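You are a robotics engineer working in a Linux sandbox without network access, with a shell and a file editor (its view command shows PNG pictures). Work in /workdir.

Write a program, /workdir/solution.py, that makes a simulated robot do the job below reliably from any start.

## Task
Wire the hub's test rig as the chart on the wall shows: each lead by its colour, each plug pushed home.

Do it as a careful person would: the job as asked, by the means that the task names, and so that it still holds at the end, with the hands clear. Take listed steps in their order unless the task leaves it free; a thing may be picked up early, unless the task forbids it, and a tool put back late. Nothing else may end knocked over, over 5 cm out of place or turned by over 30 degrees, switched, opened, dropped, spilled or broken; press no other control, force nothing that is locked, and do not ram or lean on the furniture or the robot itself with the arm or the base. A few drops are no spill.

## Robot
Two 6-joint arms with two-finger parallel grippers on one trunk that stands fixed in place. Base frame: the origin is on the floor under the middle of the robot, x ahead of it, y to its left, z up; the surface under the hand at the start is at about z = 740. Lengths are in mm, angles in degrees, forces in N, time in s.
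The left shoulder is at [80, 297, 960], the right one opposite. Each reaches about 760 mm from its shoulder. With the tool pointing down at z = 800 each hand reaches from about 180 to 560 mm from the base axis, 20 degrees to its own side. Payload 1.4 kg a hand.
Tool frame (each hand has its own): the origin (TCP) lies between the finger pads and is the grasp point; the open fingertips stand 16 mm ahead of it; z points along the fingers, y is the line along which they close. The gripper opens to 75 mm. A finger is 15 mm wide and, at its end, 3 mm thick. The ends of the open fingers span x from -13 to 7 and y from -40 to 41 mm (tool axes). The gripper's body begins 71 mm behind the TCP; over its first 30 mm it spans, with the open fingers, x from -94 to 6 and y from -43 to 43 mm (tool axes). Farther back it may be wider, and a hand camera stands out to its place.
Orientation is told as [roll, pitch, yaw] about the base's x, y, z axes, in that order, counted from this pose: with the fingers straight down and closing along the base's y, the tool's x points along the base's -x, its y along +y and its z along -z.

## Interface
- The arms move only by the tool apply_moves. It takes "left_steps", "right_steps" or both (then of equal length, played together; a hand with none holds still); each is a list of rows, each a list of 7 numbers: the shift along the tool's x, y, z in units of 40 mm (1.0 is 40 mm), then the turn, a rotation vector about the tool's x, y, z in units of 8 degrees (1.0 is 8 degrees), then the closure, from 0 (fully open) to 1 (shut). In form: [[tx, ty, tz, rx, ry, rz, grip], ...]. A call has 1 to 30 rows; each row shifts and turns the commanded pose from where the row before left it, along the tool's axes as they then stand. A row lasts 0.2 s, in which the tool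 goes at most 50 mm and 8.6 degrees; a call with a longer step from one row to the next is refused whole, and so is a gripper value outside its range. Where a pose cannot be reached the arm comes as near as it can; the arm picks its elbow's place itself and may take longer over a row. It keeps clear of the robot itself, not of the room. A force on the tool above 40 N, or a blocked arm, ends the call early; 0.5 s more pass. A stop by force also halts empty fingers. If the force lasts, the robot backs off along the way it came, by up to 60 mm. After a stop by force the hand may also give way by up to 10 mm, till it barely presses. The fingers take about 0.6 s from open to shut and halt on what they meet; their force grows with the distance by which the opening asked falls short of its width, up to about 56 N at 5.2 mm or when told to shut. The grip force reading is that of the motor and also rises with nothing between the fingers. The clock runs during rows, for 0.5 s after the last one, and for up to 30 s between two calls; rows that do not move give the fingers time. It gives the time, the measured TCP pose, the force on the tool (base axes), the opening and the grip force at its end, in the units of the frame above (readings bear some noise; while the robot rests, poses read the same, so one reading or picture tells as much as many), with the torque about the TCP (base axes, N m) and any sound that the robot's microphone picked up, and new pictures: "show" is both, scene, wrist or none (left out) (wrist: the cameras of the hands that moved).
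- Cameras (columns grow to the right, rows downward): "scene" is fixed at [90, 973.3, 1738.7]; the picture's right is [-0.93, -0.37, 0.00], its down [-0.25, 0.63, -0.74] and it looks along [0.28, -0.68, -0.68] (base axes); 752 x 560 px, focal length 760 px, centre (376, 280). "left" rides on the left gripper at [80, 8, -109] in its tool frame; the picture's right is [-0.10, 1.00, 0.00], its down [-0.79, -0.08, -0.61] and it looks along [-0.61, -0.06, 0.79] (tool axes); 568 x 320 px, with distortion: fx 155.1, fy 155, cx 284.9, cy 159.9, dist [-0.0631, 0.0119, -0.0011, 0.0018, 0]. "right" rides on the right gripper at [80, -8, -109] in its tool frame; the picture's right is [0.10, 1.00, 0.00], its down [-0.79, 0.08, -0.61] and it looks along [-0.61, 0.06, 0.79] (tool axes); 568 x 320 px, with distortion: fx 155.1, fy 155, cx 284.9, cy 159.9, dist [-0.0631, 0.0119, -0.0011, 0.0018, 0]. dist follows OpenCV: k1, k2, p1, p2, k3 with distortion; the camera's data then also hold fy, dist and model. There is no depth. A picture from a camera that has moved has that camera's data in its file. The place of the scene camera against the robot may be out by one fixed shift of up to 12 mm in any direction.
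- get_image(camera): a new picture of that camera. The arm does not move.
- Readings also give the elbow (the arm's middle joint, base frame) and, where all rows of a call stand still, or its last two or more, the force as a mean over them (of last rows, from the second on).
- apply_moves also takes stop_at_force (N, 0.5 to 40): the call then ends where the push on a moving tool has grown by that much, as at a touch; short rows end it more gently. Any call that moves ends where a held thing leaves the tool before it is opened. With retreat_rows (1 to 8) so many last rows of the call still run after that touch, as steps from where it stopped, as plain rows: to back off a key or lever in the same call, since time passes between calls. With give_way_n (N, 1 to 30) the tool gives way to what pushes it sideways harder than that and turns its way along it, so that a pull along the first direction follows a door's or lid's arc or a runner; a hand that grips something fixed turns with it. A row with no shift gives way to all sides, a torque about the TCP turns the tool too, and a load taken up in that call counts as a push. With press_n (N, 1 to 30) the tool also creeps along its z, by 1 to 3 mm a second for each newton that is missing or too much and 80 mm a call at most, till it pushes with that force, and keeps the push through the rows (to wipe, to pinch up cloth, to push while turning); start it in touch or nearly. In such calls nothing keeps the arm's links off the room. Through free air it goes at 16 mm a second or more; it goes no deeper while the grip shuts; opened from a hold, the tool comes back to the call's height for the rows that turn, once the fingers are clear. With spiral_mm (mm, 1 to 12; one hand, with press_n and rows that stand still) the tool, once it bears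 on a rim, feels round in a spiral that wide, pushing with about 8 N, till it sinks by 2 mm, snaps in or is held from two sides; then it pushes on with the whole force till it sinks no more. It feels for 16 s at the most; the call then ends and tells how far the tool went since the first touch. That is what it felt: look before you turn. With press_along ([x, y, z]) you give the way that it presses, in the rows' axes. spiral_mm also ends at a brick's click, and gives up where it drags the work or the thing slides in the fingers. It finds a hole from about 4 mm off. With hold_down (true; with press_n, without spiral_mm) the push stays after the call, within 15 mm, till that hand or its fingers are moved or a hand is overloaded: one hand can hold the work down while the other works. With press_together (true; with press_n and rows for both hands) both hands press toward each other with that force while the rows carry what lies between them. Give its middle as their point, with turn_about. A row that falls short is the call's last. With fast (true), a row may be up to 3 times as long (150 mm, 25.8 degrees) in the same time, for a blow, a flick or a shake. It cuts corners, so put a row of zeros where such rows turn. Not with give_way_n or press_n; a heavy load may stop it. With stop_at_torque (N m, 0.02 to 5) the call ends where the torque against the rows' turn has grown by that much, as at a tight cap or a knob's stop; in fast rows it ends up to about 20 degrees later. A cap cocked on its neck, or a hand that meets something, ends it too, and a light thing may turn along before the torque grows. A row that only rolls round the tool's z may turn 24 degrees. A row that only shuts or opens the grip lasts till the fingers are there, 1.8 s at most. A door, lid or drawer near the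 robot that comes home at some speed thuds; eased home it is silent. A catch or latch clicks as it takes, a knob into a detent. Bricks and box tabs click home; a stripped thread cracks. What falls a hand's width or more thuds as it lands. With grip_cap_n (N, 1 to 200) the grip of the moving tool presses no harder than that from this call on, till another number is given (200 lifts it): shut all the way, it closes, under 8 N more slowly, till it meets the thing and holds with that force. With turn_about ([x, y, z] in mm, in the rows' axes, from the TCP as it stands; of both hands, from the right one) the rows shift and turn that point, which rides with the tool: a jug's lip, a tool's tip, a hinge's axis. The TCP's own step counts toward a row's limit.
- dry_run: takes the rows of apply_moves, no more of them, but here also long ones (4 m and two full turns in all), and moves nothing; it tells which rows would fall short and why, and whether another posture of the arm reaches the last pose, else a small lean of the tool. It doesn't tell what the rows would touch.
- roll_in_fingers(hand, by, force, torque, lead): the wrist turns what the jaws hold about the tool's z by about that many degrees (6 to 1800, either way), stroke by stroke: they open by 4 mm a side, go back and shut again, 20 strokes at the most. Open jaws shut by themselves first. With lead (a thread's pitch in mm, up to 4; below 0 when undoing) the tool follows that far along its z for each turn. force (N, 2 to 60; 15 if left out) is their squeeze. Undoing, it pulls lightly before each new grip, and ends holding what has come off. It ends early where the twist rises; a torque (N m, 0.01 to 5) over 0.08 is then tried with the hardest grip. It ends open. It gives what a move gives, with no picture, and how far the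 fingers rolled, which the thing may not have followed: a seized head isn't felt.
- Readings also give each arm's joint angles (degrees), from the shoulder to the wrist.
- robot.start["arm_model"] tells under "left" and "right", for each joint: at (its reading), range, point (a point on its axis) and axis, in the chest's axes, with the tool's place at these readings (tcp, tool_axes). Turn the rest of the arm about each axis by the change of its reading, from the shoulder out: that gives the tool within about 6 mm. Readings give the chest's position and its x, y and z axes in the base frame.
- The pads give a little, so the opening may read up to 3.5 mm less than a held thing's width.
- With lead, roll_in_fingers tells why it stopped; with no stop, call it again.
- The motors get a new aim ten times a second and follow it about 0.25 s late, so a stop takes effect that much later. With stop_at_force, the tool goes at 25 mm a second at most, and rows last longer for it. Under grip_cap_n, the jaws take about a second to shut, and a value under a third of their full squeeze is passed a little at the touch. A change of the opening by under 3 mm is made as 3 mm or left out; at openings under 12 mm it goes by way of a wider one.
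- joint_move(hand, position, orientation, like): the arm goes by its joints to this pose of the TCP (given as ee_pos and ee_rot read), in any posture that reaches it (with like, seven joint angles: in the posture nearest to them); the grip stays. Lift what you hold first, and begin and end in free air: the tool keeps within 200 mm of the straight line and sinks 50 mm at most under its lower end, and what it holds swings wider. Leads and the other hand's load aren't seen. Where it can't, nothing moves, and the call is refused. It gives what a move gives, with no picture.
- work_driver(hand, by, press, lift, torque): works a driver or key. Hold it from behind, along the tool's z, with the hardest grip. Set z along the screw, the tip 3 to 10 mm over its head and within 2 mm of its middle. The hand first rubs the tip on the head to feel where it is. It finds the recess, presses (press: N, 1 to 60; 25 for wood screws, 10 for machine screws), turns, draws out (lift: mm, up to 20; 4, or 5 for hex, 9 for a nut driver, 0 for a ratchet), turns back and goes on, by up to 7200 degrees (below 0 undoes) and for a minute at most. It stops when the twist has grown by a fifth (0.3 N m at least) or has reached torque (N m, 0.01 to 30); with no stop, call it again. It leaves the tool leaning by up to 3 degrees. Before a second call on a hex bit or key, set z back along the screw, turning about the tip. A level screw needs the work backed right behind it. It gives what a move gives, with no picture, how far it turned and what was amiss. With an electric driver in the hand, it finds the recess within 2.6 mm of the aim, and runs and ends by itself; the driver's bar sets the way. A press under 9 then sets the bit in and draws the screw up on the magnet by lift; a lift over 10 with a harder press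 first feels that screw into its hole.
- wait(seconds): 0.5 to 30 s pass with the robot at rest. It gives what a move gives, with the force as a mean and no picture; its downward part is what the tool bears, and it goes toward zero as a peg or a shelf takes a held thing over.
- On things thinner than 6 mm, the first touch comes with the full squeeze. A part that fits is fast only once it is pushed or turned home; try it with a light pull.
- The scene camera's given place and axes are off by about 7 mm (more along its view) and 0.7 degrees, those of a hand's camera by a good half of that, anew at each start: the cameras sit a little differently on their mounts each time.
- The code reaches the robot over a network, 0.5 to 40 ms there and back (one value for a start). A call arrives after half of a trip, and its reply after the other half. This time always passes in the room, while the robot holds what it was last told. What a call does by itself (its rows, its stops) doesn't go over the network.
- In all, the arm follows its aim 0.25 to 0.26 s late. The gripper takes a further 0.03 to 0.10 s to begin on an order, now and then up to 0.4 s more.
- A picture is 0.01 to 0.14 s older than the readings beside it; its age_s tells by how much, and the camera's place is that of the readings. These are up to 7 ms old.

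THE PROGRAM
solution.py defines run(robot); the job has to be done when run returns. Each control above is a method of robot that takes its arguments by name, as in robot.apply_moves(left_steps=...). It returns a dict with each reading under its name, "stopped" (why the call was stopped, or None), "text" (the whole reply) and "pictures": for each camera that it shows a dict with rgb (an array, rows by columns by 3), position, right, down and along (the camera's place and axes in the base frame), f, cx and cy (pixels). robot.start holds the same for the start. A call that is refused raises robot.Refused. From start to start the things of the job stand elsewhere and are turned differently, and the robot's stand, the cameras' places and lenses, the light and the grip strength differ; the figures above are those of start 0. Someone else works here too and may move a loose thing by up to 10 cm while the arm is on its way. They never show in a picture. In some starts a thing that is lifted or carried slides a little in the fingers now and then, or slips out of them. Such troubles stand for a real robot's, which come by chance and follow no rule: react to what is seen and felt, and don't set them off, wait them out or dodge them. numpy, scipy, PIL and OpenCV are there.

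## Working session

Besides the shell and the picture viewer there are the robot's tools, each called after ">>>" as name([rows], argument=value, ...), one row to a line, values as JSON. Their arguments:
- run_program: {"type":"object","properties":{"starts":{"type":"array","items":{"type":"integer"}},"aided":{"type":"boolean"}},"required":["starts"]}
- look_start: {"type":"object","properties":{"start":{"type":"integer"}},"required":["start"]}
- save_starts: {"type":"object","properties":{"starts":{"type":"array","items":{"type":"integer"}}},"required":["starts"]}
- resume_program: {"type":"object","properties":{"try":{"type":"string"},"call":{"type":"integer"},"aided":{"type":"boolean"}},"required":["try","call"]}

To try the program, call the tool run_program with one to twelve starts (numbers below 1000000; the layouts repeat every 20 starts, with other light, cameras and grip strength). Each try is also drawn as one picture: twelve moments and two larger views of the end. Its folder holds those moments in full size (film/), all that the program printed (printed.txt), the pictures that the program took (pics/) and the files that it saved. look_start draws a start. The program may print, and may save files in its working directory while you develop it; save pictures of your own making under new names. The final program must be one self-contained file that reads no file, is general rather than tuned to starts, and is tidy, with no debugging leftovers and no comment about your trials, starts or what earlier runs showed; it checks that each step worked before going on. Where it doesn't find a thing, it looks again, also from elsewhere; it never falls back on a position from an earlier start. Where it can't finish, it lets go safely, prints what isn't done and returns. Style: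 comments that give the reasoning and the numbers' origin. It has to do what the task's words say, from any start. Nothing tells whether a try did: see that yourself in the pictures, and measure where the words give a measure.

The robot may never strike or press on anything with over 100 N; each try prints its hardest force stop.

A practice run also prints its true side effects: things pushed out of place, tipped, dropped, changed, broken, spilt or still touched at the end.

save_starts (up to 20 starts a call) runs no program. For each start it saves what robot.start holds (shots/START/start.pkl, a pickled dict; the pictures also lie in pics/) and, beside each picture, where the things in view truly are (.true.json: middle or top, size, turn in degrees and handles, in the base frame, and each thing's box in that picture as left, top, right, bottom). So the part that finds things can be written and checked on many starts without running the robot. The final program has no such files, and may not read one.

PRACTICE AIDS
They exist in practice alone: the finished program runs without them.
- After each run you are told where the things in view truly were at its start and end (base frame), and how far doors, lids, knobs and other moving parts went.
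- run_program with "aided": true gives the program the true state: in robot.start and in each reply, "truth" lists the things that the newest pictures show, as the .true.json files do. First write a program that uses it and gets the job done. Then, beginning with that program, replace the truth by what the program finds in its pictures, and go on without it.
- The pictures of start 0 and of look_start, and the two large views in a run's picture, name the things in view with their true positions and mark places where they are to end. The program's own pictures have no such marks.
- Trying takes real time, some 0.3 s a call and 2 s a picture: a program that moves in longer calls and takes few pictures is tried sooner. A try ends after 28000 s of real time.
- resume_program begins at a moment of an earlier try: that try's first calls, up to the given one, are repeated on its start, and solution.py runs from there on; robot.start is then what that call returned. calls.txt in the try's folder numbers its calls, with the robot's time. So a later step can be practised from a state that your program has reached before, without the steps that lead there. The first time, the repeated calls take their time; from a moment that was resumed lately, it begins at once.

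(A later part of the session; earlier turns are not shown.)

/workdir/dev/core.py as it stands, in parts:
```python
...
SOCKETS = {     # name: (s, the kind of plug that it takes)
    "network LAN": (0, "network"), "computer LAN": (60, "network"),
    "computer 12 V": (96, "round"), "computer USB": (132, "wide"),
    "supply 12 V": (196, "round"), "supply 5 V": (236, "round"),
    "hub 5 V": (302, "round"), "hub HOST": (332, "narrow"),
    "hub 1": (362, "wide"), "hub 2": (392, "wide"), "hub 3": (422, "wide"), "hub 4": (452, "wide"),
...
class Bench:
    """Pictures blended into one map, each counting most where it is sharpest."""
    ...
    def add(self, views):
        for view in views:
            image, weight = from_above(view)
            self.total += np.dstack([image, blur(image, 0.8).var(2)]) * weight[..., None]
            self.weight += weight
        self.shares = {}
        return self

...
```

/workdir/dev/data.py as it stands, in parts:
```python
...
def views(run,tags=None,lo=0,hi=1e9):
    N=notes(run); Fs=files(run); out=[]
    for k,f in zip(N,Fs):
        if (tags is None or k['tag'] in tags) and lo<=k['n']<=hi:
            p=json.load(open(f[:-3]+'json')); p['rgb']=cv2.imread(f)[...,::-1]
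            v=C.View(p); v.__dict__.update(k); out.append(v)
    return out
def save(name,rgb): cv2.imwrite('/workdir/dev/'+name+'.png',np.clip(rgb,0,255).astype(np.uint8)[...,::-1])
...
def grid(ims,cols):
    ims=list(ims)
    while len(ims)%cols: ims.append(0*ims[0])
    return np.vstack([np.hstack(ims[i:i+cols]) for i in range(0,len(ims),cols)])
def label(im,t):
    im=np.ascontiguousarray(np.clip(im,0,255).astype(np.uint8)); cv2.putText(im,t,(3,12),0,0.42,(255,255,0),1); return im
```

View /workdir/dev/b.png

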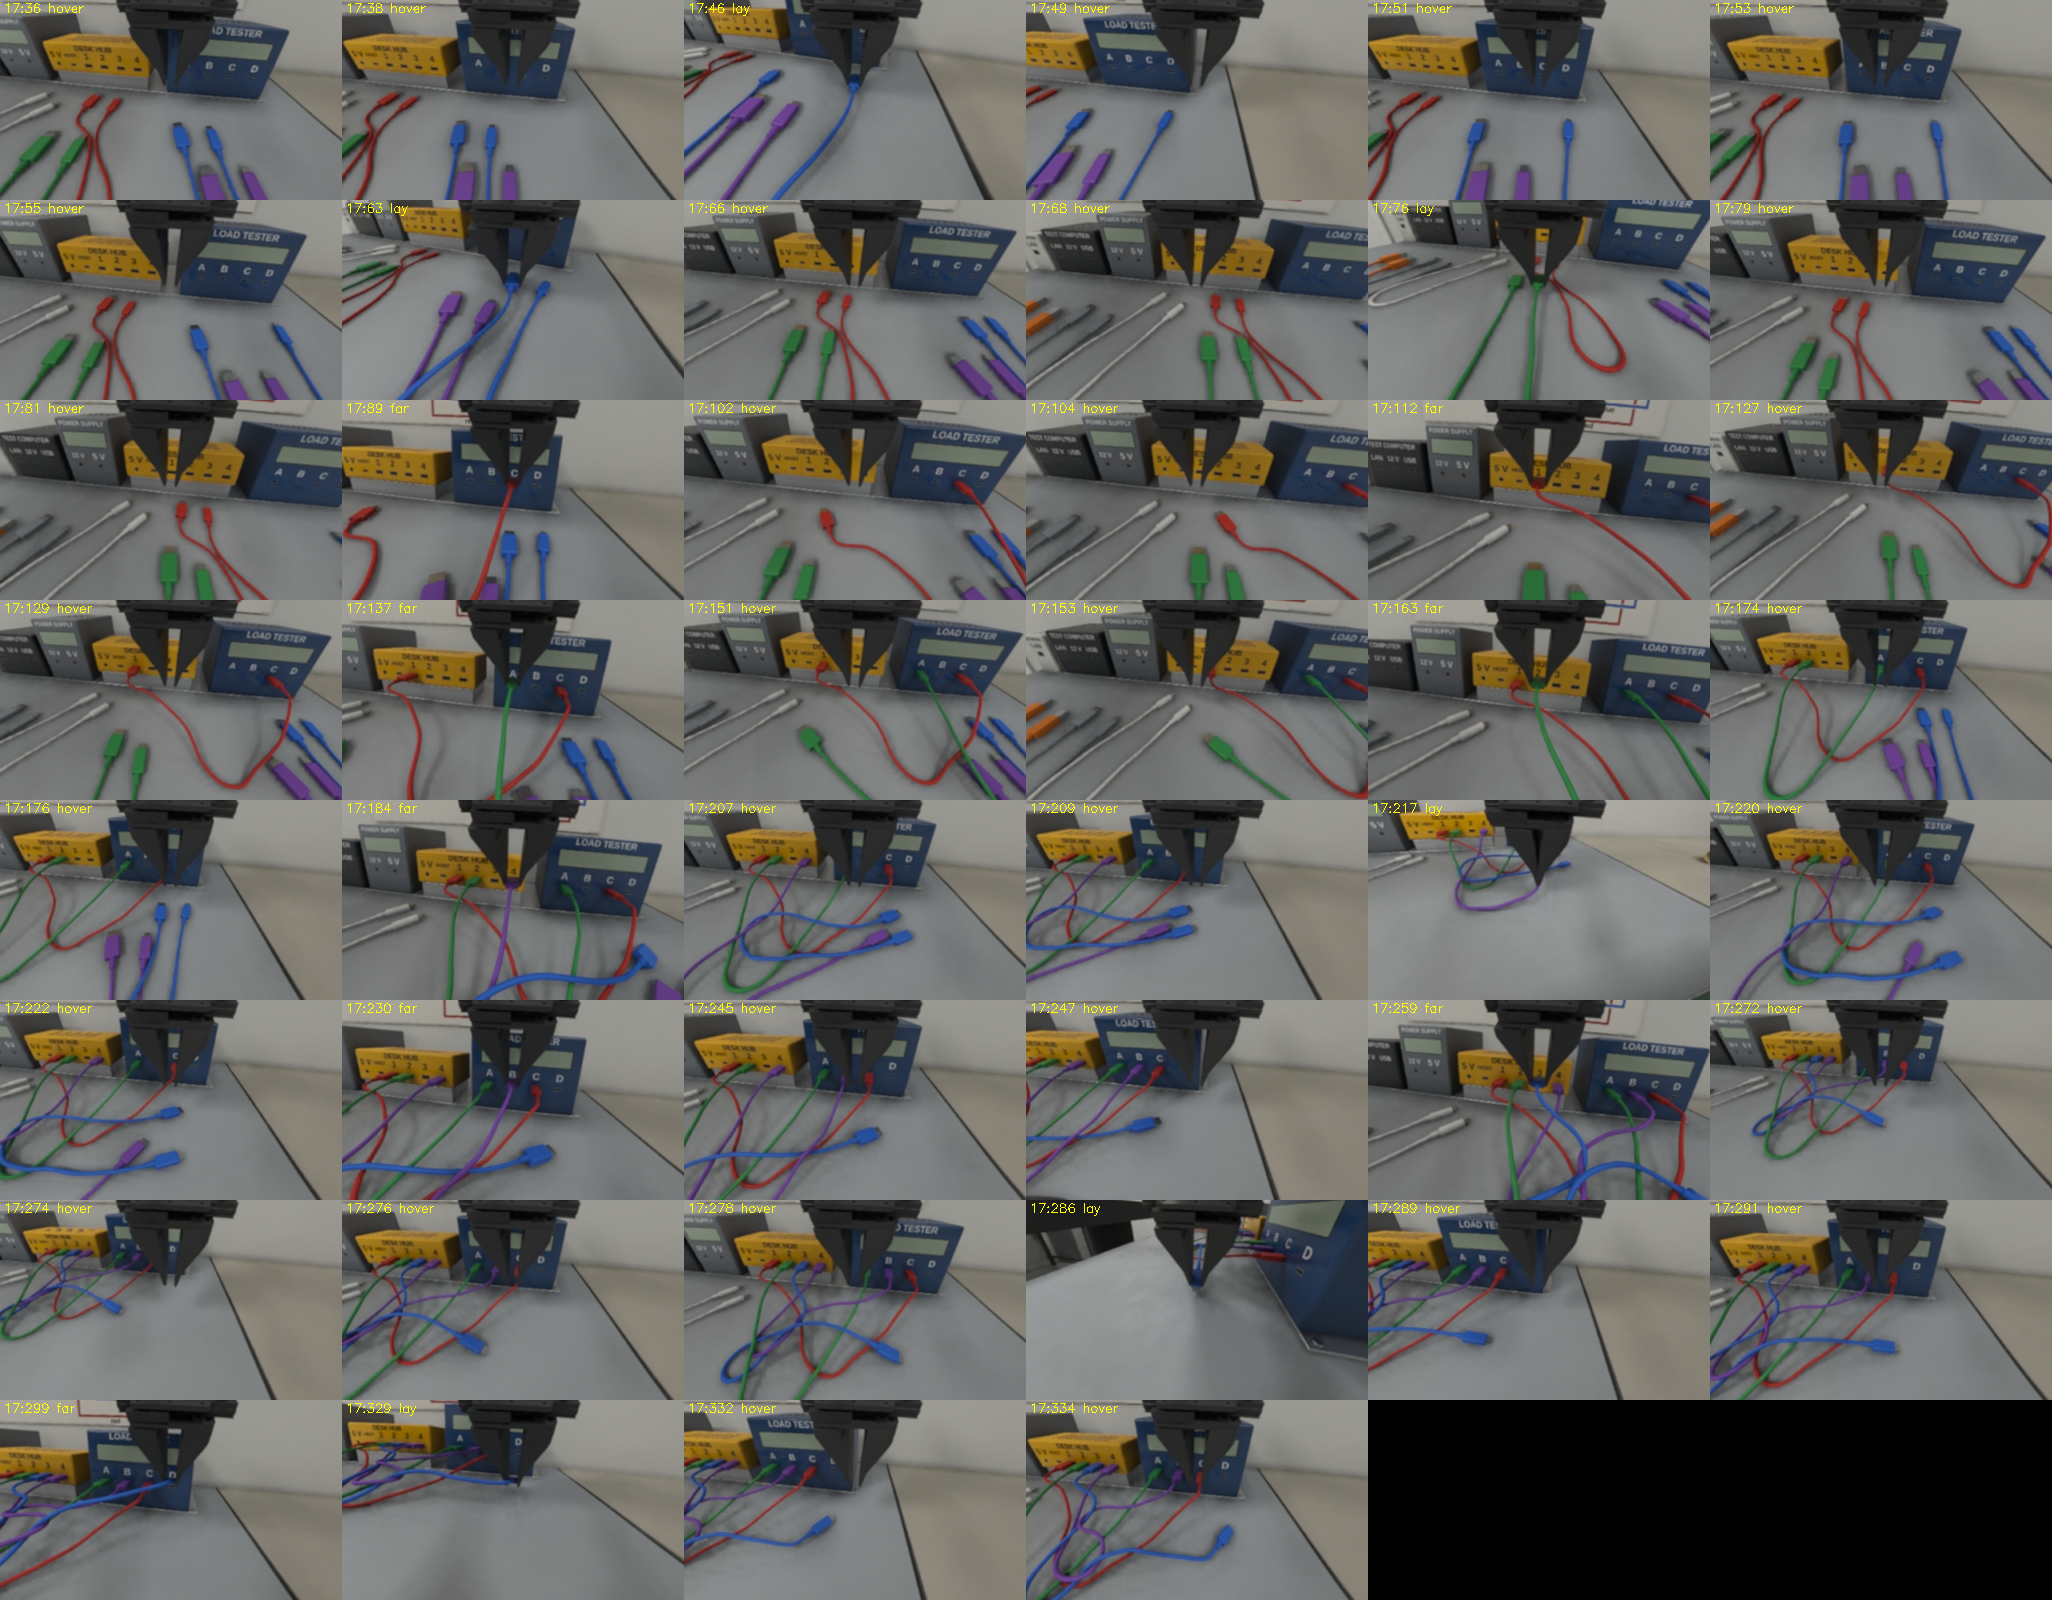

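View /workdir/dev/a.png

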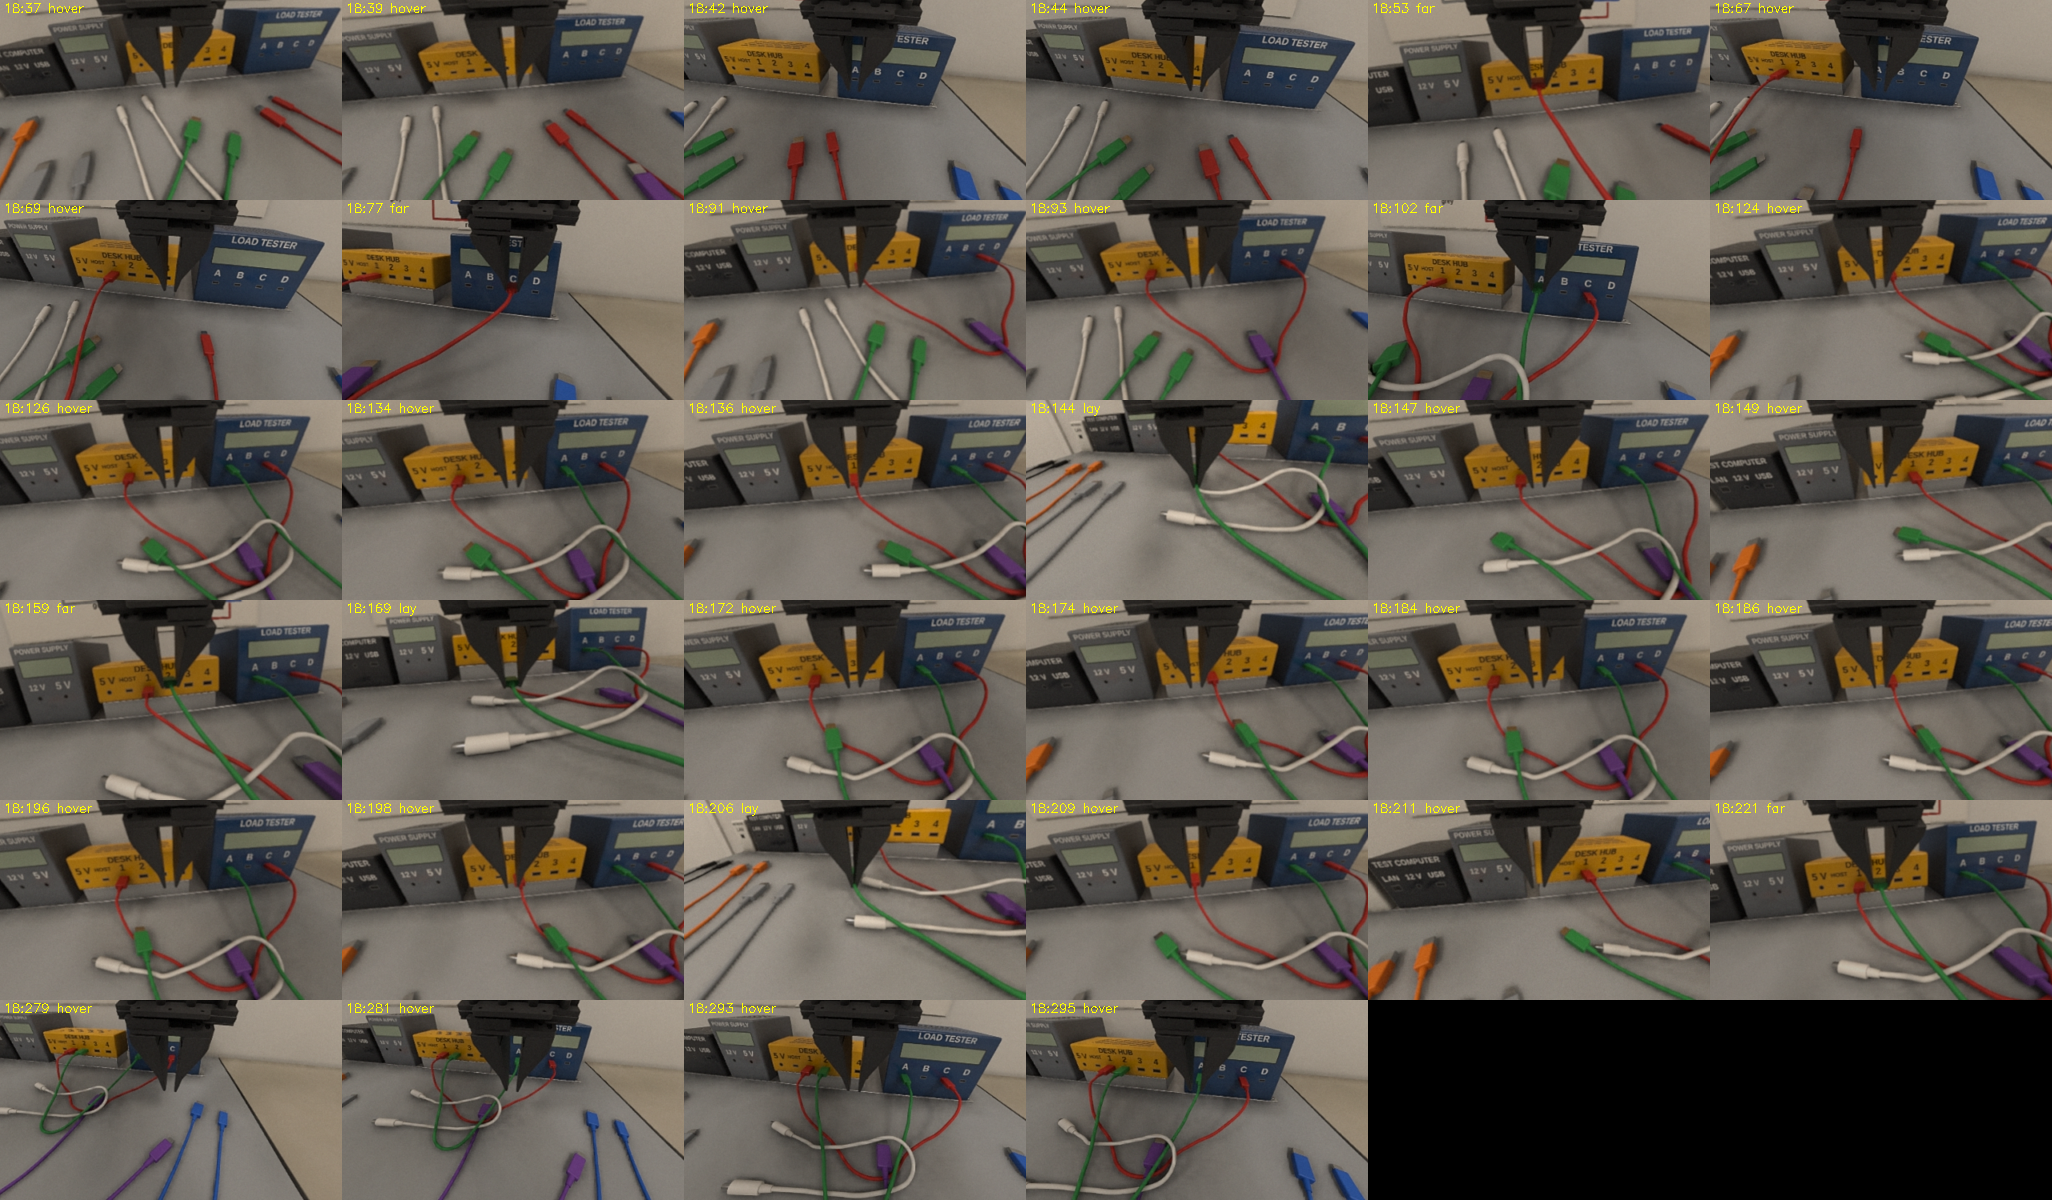

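```bash
cd /workdir/dev && cat > maps.py <<'EOF'
from data import *
# maps.py scale cols batch:start... : the survey's map
ims=[]
for a in sys.argv[3:]:
    b,s=a.split(':')
    B=C.Bench().add(views(f'{b}_start{s}',['scan'],0,36))
    m=B.total[...,:3]/(B.weight[...,None]+1e-9); im=np.clip(np.exp(m)*140,0,255).astype(np.uint8).copy()
    for n,(at,kind) in C.SOCKETS.items(): cv2.circle(im,(int(50+at),2),3,(255,0,255),-1)
    ims.append(label(cv2.resize(im,None,fx=float(sys.argv[1]),fy=float(sys.argv[1]),interpolation=cv2.INTER_CUBIC),s))
save('a',grid(ims,int(sys.argv[2])))
EOF
python maps.py 1.2 2 018:0 019:1 018:2 019:3 019:4 019:5 018:6 018:7 019:8 018:9; mv a.png b.png; python maps.py 1.2 2 019:10 018:11 019:12 018:13 019:14 019:15 018:16 019:17 019:18 019:19
```

```text
(no output)
```

View /workdir/dev/b.png

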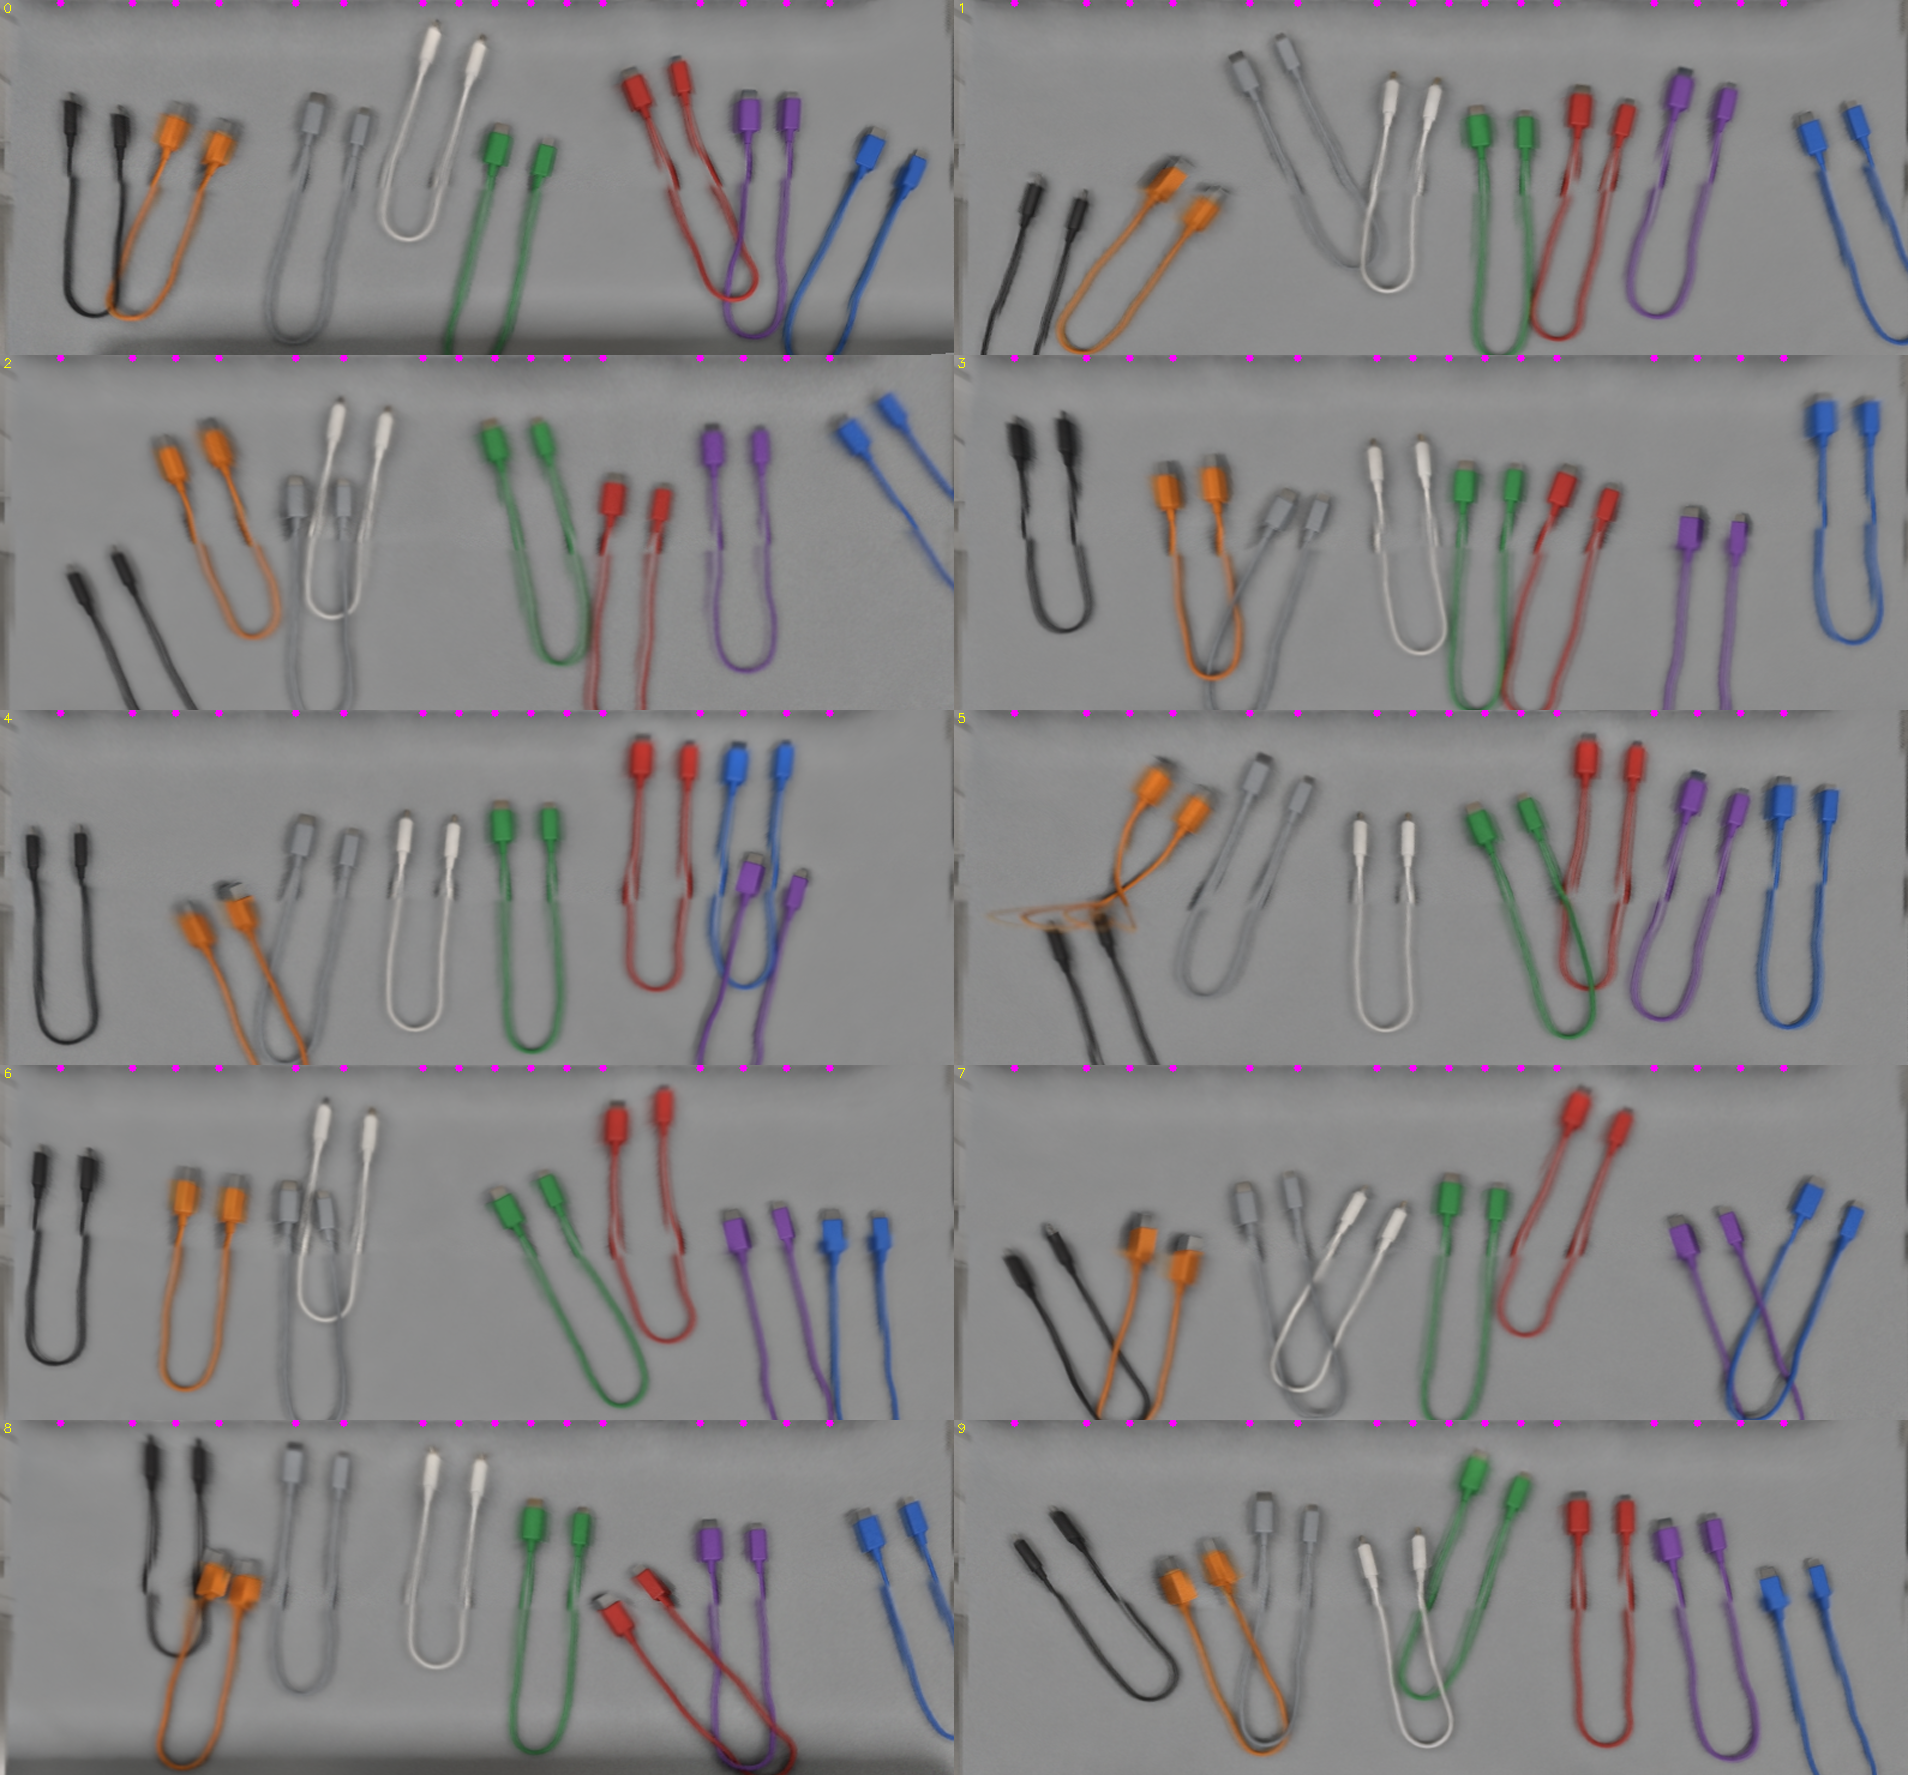

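View /workdir/dev/a.png

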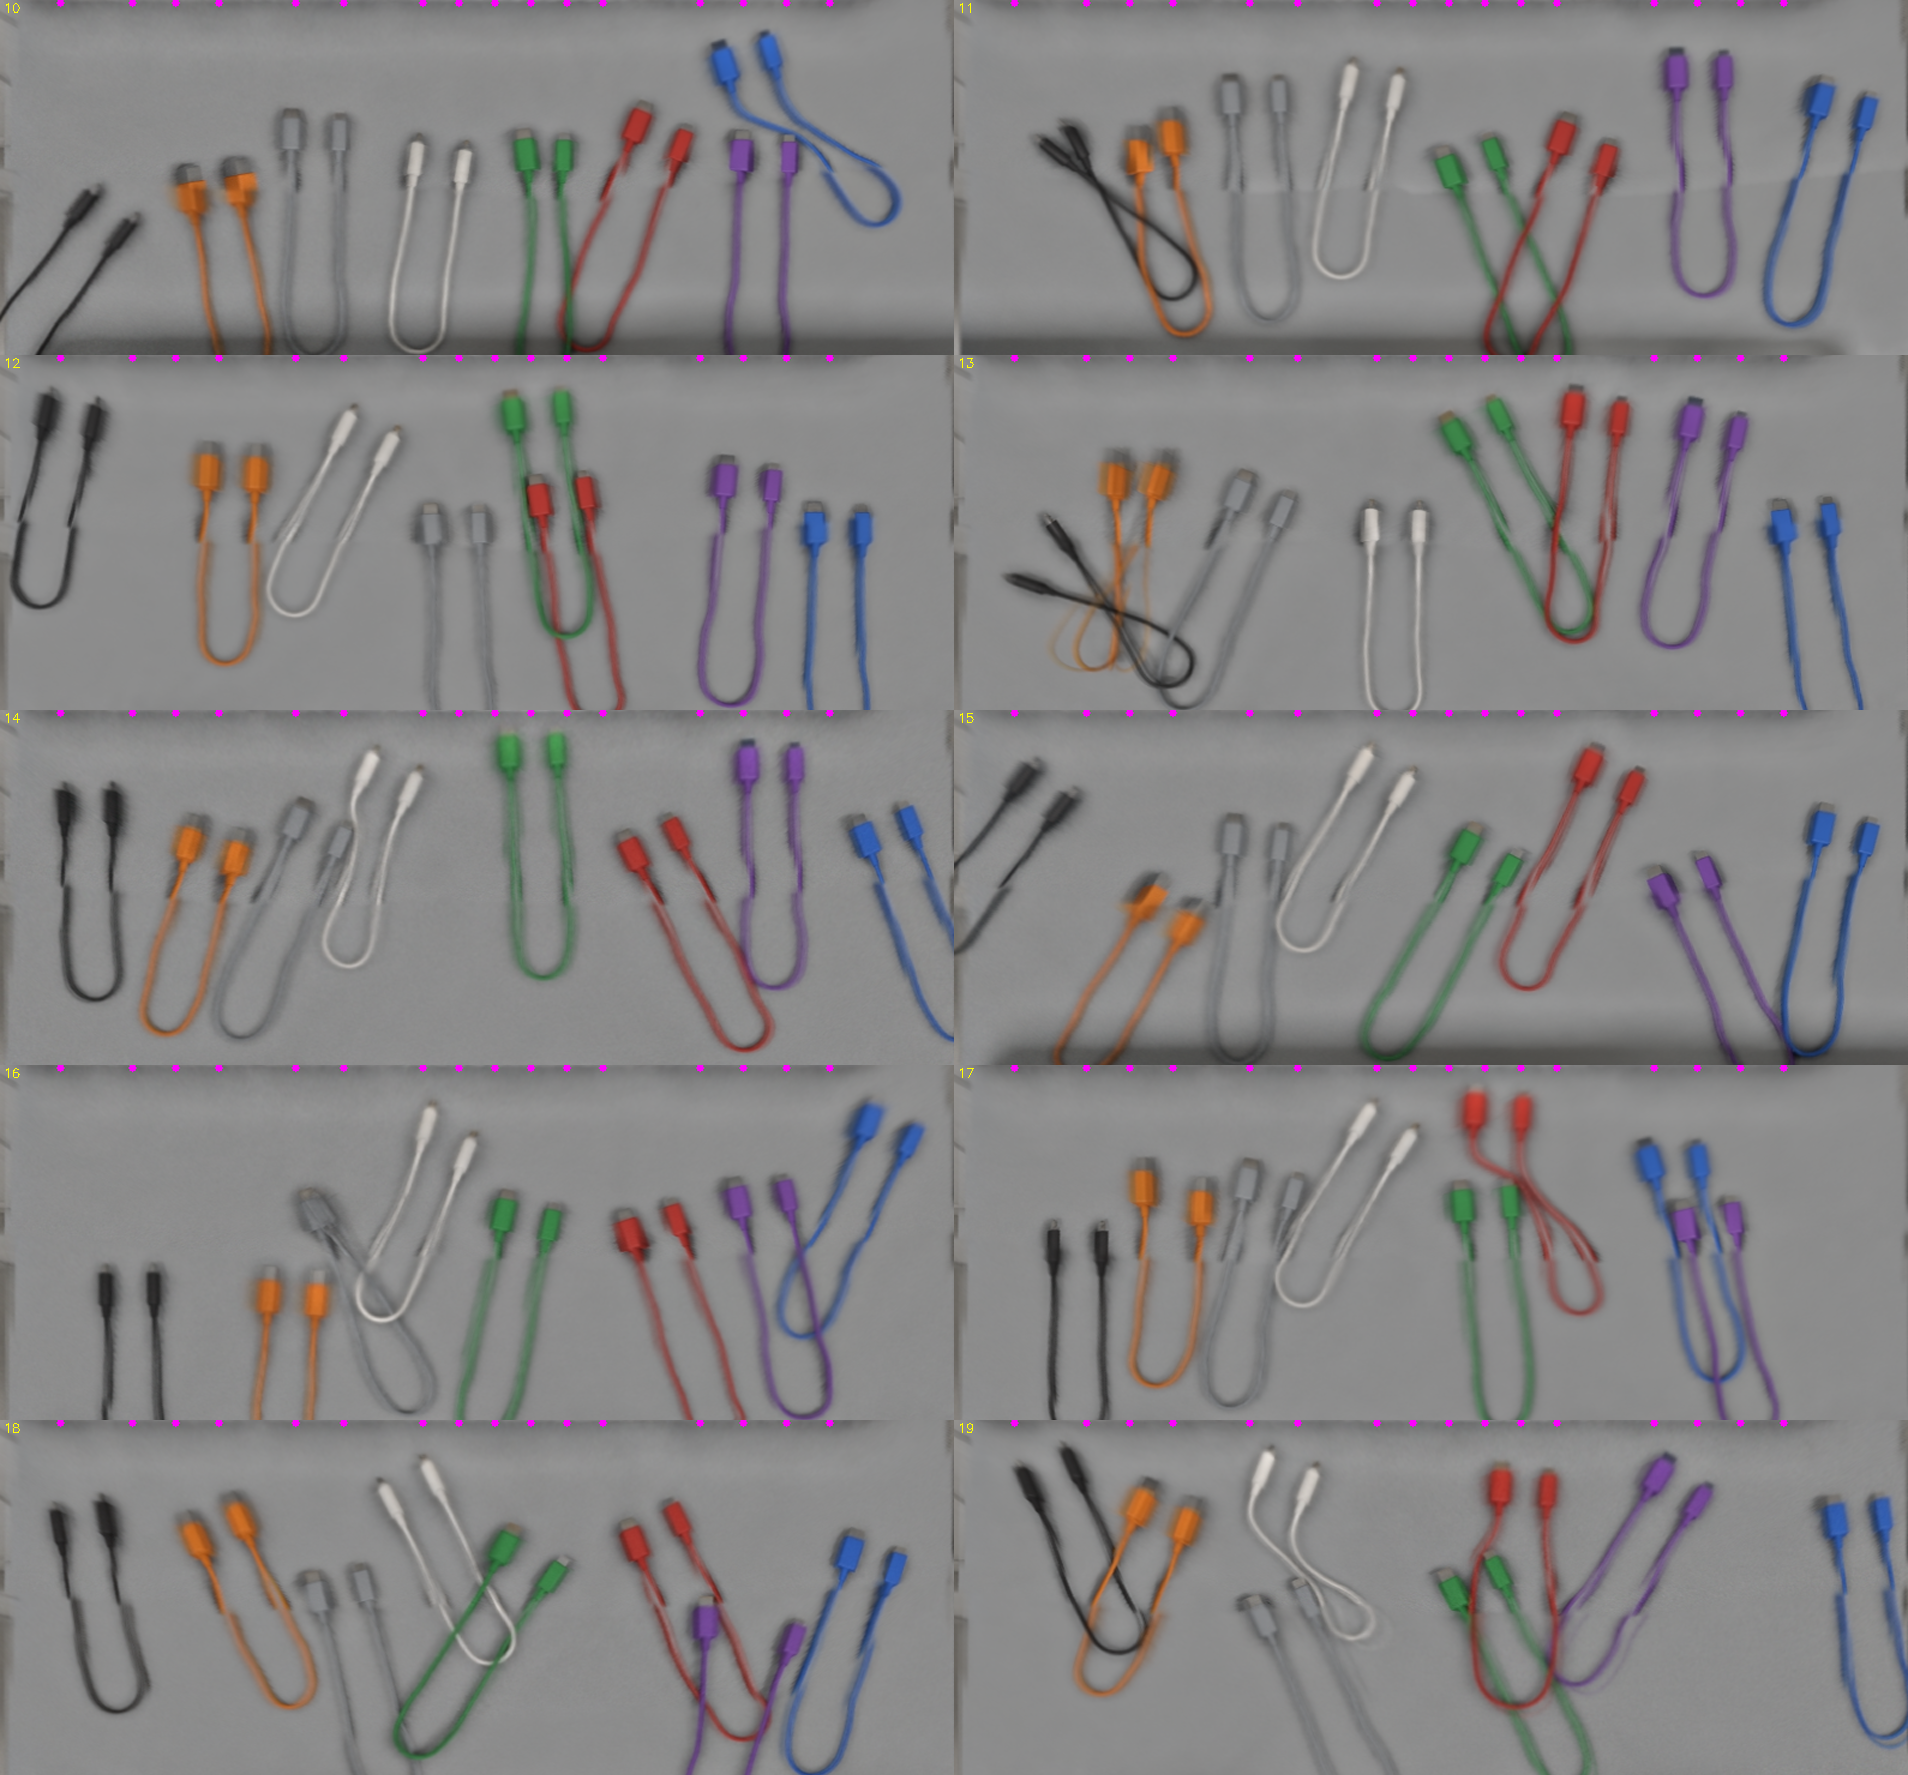

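```bash
cd /workdir; ls; cp -r src old/src019; wc -l src/*; cat src/05_debug.py src/10_geometry.py
```

```text
dev
old
pics
runs
shots
solution.py
src
start0
    2 src/05_debug.py
  118 src/10_geometry.py
  216 src/20_rig.py
  312 src/30_arm.py
  159 src/40_plugs.py
  201 src/45_bench.py
  296 src/50_hand.py
  486 src/60_job.py
 1790 total
import sys; sys.path.insert(0,'/workdir/dev')   #DBG
from dbg import log, note, odd, record, truth   #DBG
import copy
import itertools
from collections import Counter

import cv2
import numpy as np
from PIL import Image, ImageDraw, ImageFont
from scipy.optimize import least_squares
from scipy.spatial.transform import Rotation

# ------------------------------------------------------------------ geometry
# Poses are 4 x 4 matrices, lengths are mm and angles degrees. The "rig frame"
# has its origin in the middle of the first socket, x into the boxes' common
# front, y to the left and z up.

FINGERS_DOWN = np.diag([-1.0, 1.0, -1.0])


def pose(rotation=None, position=(0, 0, 0)):
    T = np.eye(4)
    T[:3, :3] = np.eye(3) if rotation is None else rotation
    T[:3, 3] = position
    return T


def turn(vector):
    """Rotation matrix of a rotation vector in degrees."""
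    return cv2.Rodrigues(np.radians(np.asarray(vector, float)))[0]


def turn_of(rotation):
    return Rotation.from_matrix(rotation[:3, :3]).as_rotvec(degrees=True)


def nudge(x):
    """The pose that shifts by x[:3] and turns by the rotation vector x[3:6]."""
    return pose(turn(x[3:6]), x[:3])


def nudge_of(T):
    return np.r_[T[:3, 3], turn_of(T)]


def shift(x=0.0, y=0.0, z=0.0):
    return pose(position=(x, y, z))


def inverse(T):
    return pose(T[:3, :3].T, -T[:3, :3].T @ T[:3, 3])


def carry(T, points):
    return np.asarray(points, float) @ T[:3, :3].T + T[:3, 3]


def euler(roll=0.0, pitch=0.0, yaw=0.0):
    return Rotation.from_euler("xyz", [roll, pitch, yaw], degrees=True).as_matrix()


def leaning(position, lean, yaw=0.0):
    """Tool pose with the fingers pointing down and `lean` degrees forward."""
    return pose(euler(0, -lean, yaw) @ FINGERS_DOWN, position)


def heading(T):
    """Which way a pose's x axis points, seen from above."""
    return np.degrees(np.arctan2(T[1, 0], T[0, 0]))


def blur(image, sigma):
    return cv2.GaussianBlur(image, (0, 0), sigma)


class View:
    """A picture together with its lens and the pose T of its camera."""

    def __init__(self, picture):
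        self.rgb = picture["rgb"].astype(np.float32)
        self.grey = self.rgb @ np.float32([0.4, 0.45, 0.15])
        self.focal = np.array([picture["f"], picture.get("fy", picture["f"])], float)
        self.centre = np.array([picture["cx"], picture["cy"]], float)
        self.dist = np.array(picture.get("dist", np.zeros(5)), float)
        axes = np.array([picture[k] for k in ("right", "down", "along")], float).T
        self.told = pose(Rotation.from_matrix(axes).as_matrix(), picture["position"])
        self.T = self.told

    def project(self, points, T=None):
        """Pixels of points; those behind or far beside the lens land far outside."""
        T = self.T if T is None else T
        q = (np.asarray(points, float) - T[:3, 3]) @ T[:3, :3]
        depth = np.maximum(q[..., 2], 1e-3)
        x, y = np.clip(q[..., 0] / depth, -4, 4), np.clip(q[..., 1] / depth, -4, 4)
        k1, k2, p1, p2, k3 = self.dist
        r2 = x * x + y * y
        k = 1 + r2 * (k1 + r2 * (k2 + r2 * k3))
        u = x * k + 2 * p1 * x * y + p2 * (r2 + 2 * x * x)
        v = y * k + 2 * p2 * x * y + p1 * (r2 + 2 * y * y)
        return np.stack([u, v], -1) * self.focal + self.centre

    def rays(self, pixels):
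        matrix = np.array([[self.focal[0], 0, self.centre[0]], [0, self.focal[1], self.centre[1]], [0, 0, 1]])
        flat = cv2.undistortPoints(np.asarray(pixels, float).reshape(-1, 1, 2), matrix, self.dist)[:, 0]
        return np.c_[flat, np.ones(len(flat))] @ self.T[:3, :3].T

    def on_level(self, pixels, z):
        rays = self.rays(pixels)
        return self.T[:3, 3] + rays * ((z - self.T[2, 3]) / rays[:, 2])[:, None]

    def inside(self, pixels, margin=2):
        size = np.array(self.grey.shape[::-1])
        return np.all((pixels > margin) & (pixels < size - 1 - margin), axis=-1)

    @staticmethod
    def sample(image, pixels):
        pixels = pixels.astype(np.float32)
        return cv2.remap(image, pixels[..., 0], pixels[..., 1], cv2.INTER_LINEAR, borderMode=cv2.BORDER_REPLICATE)
```

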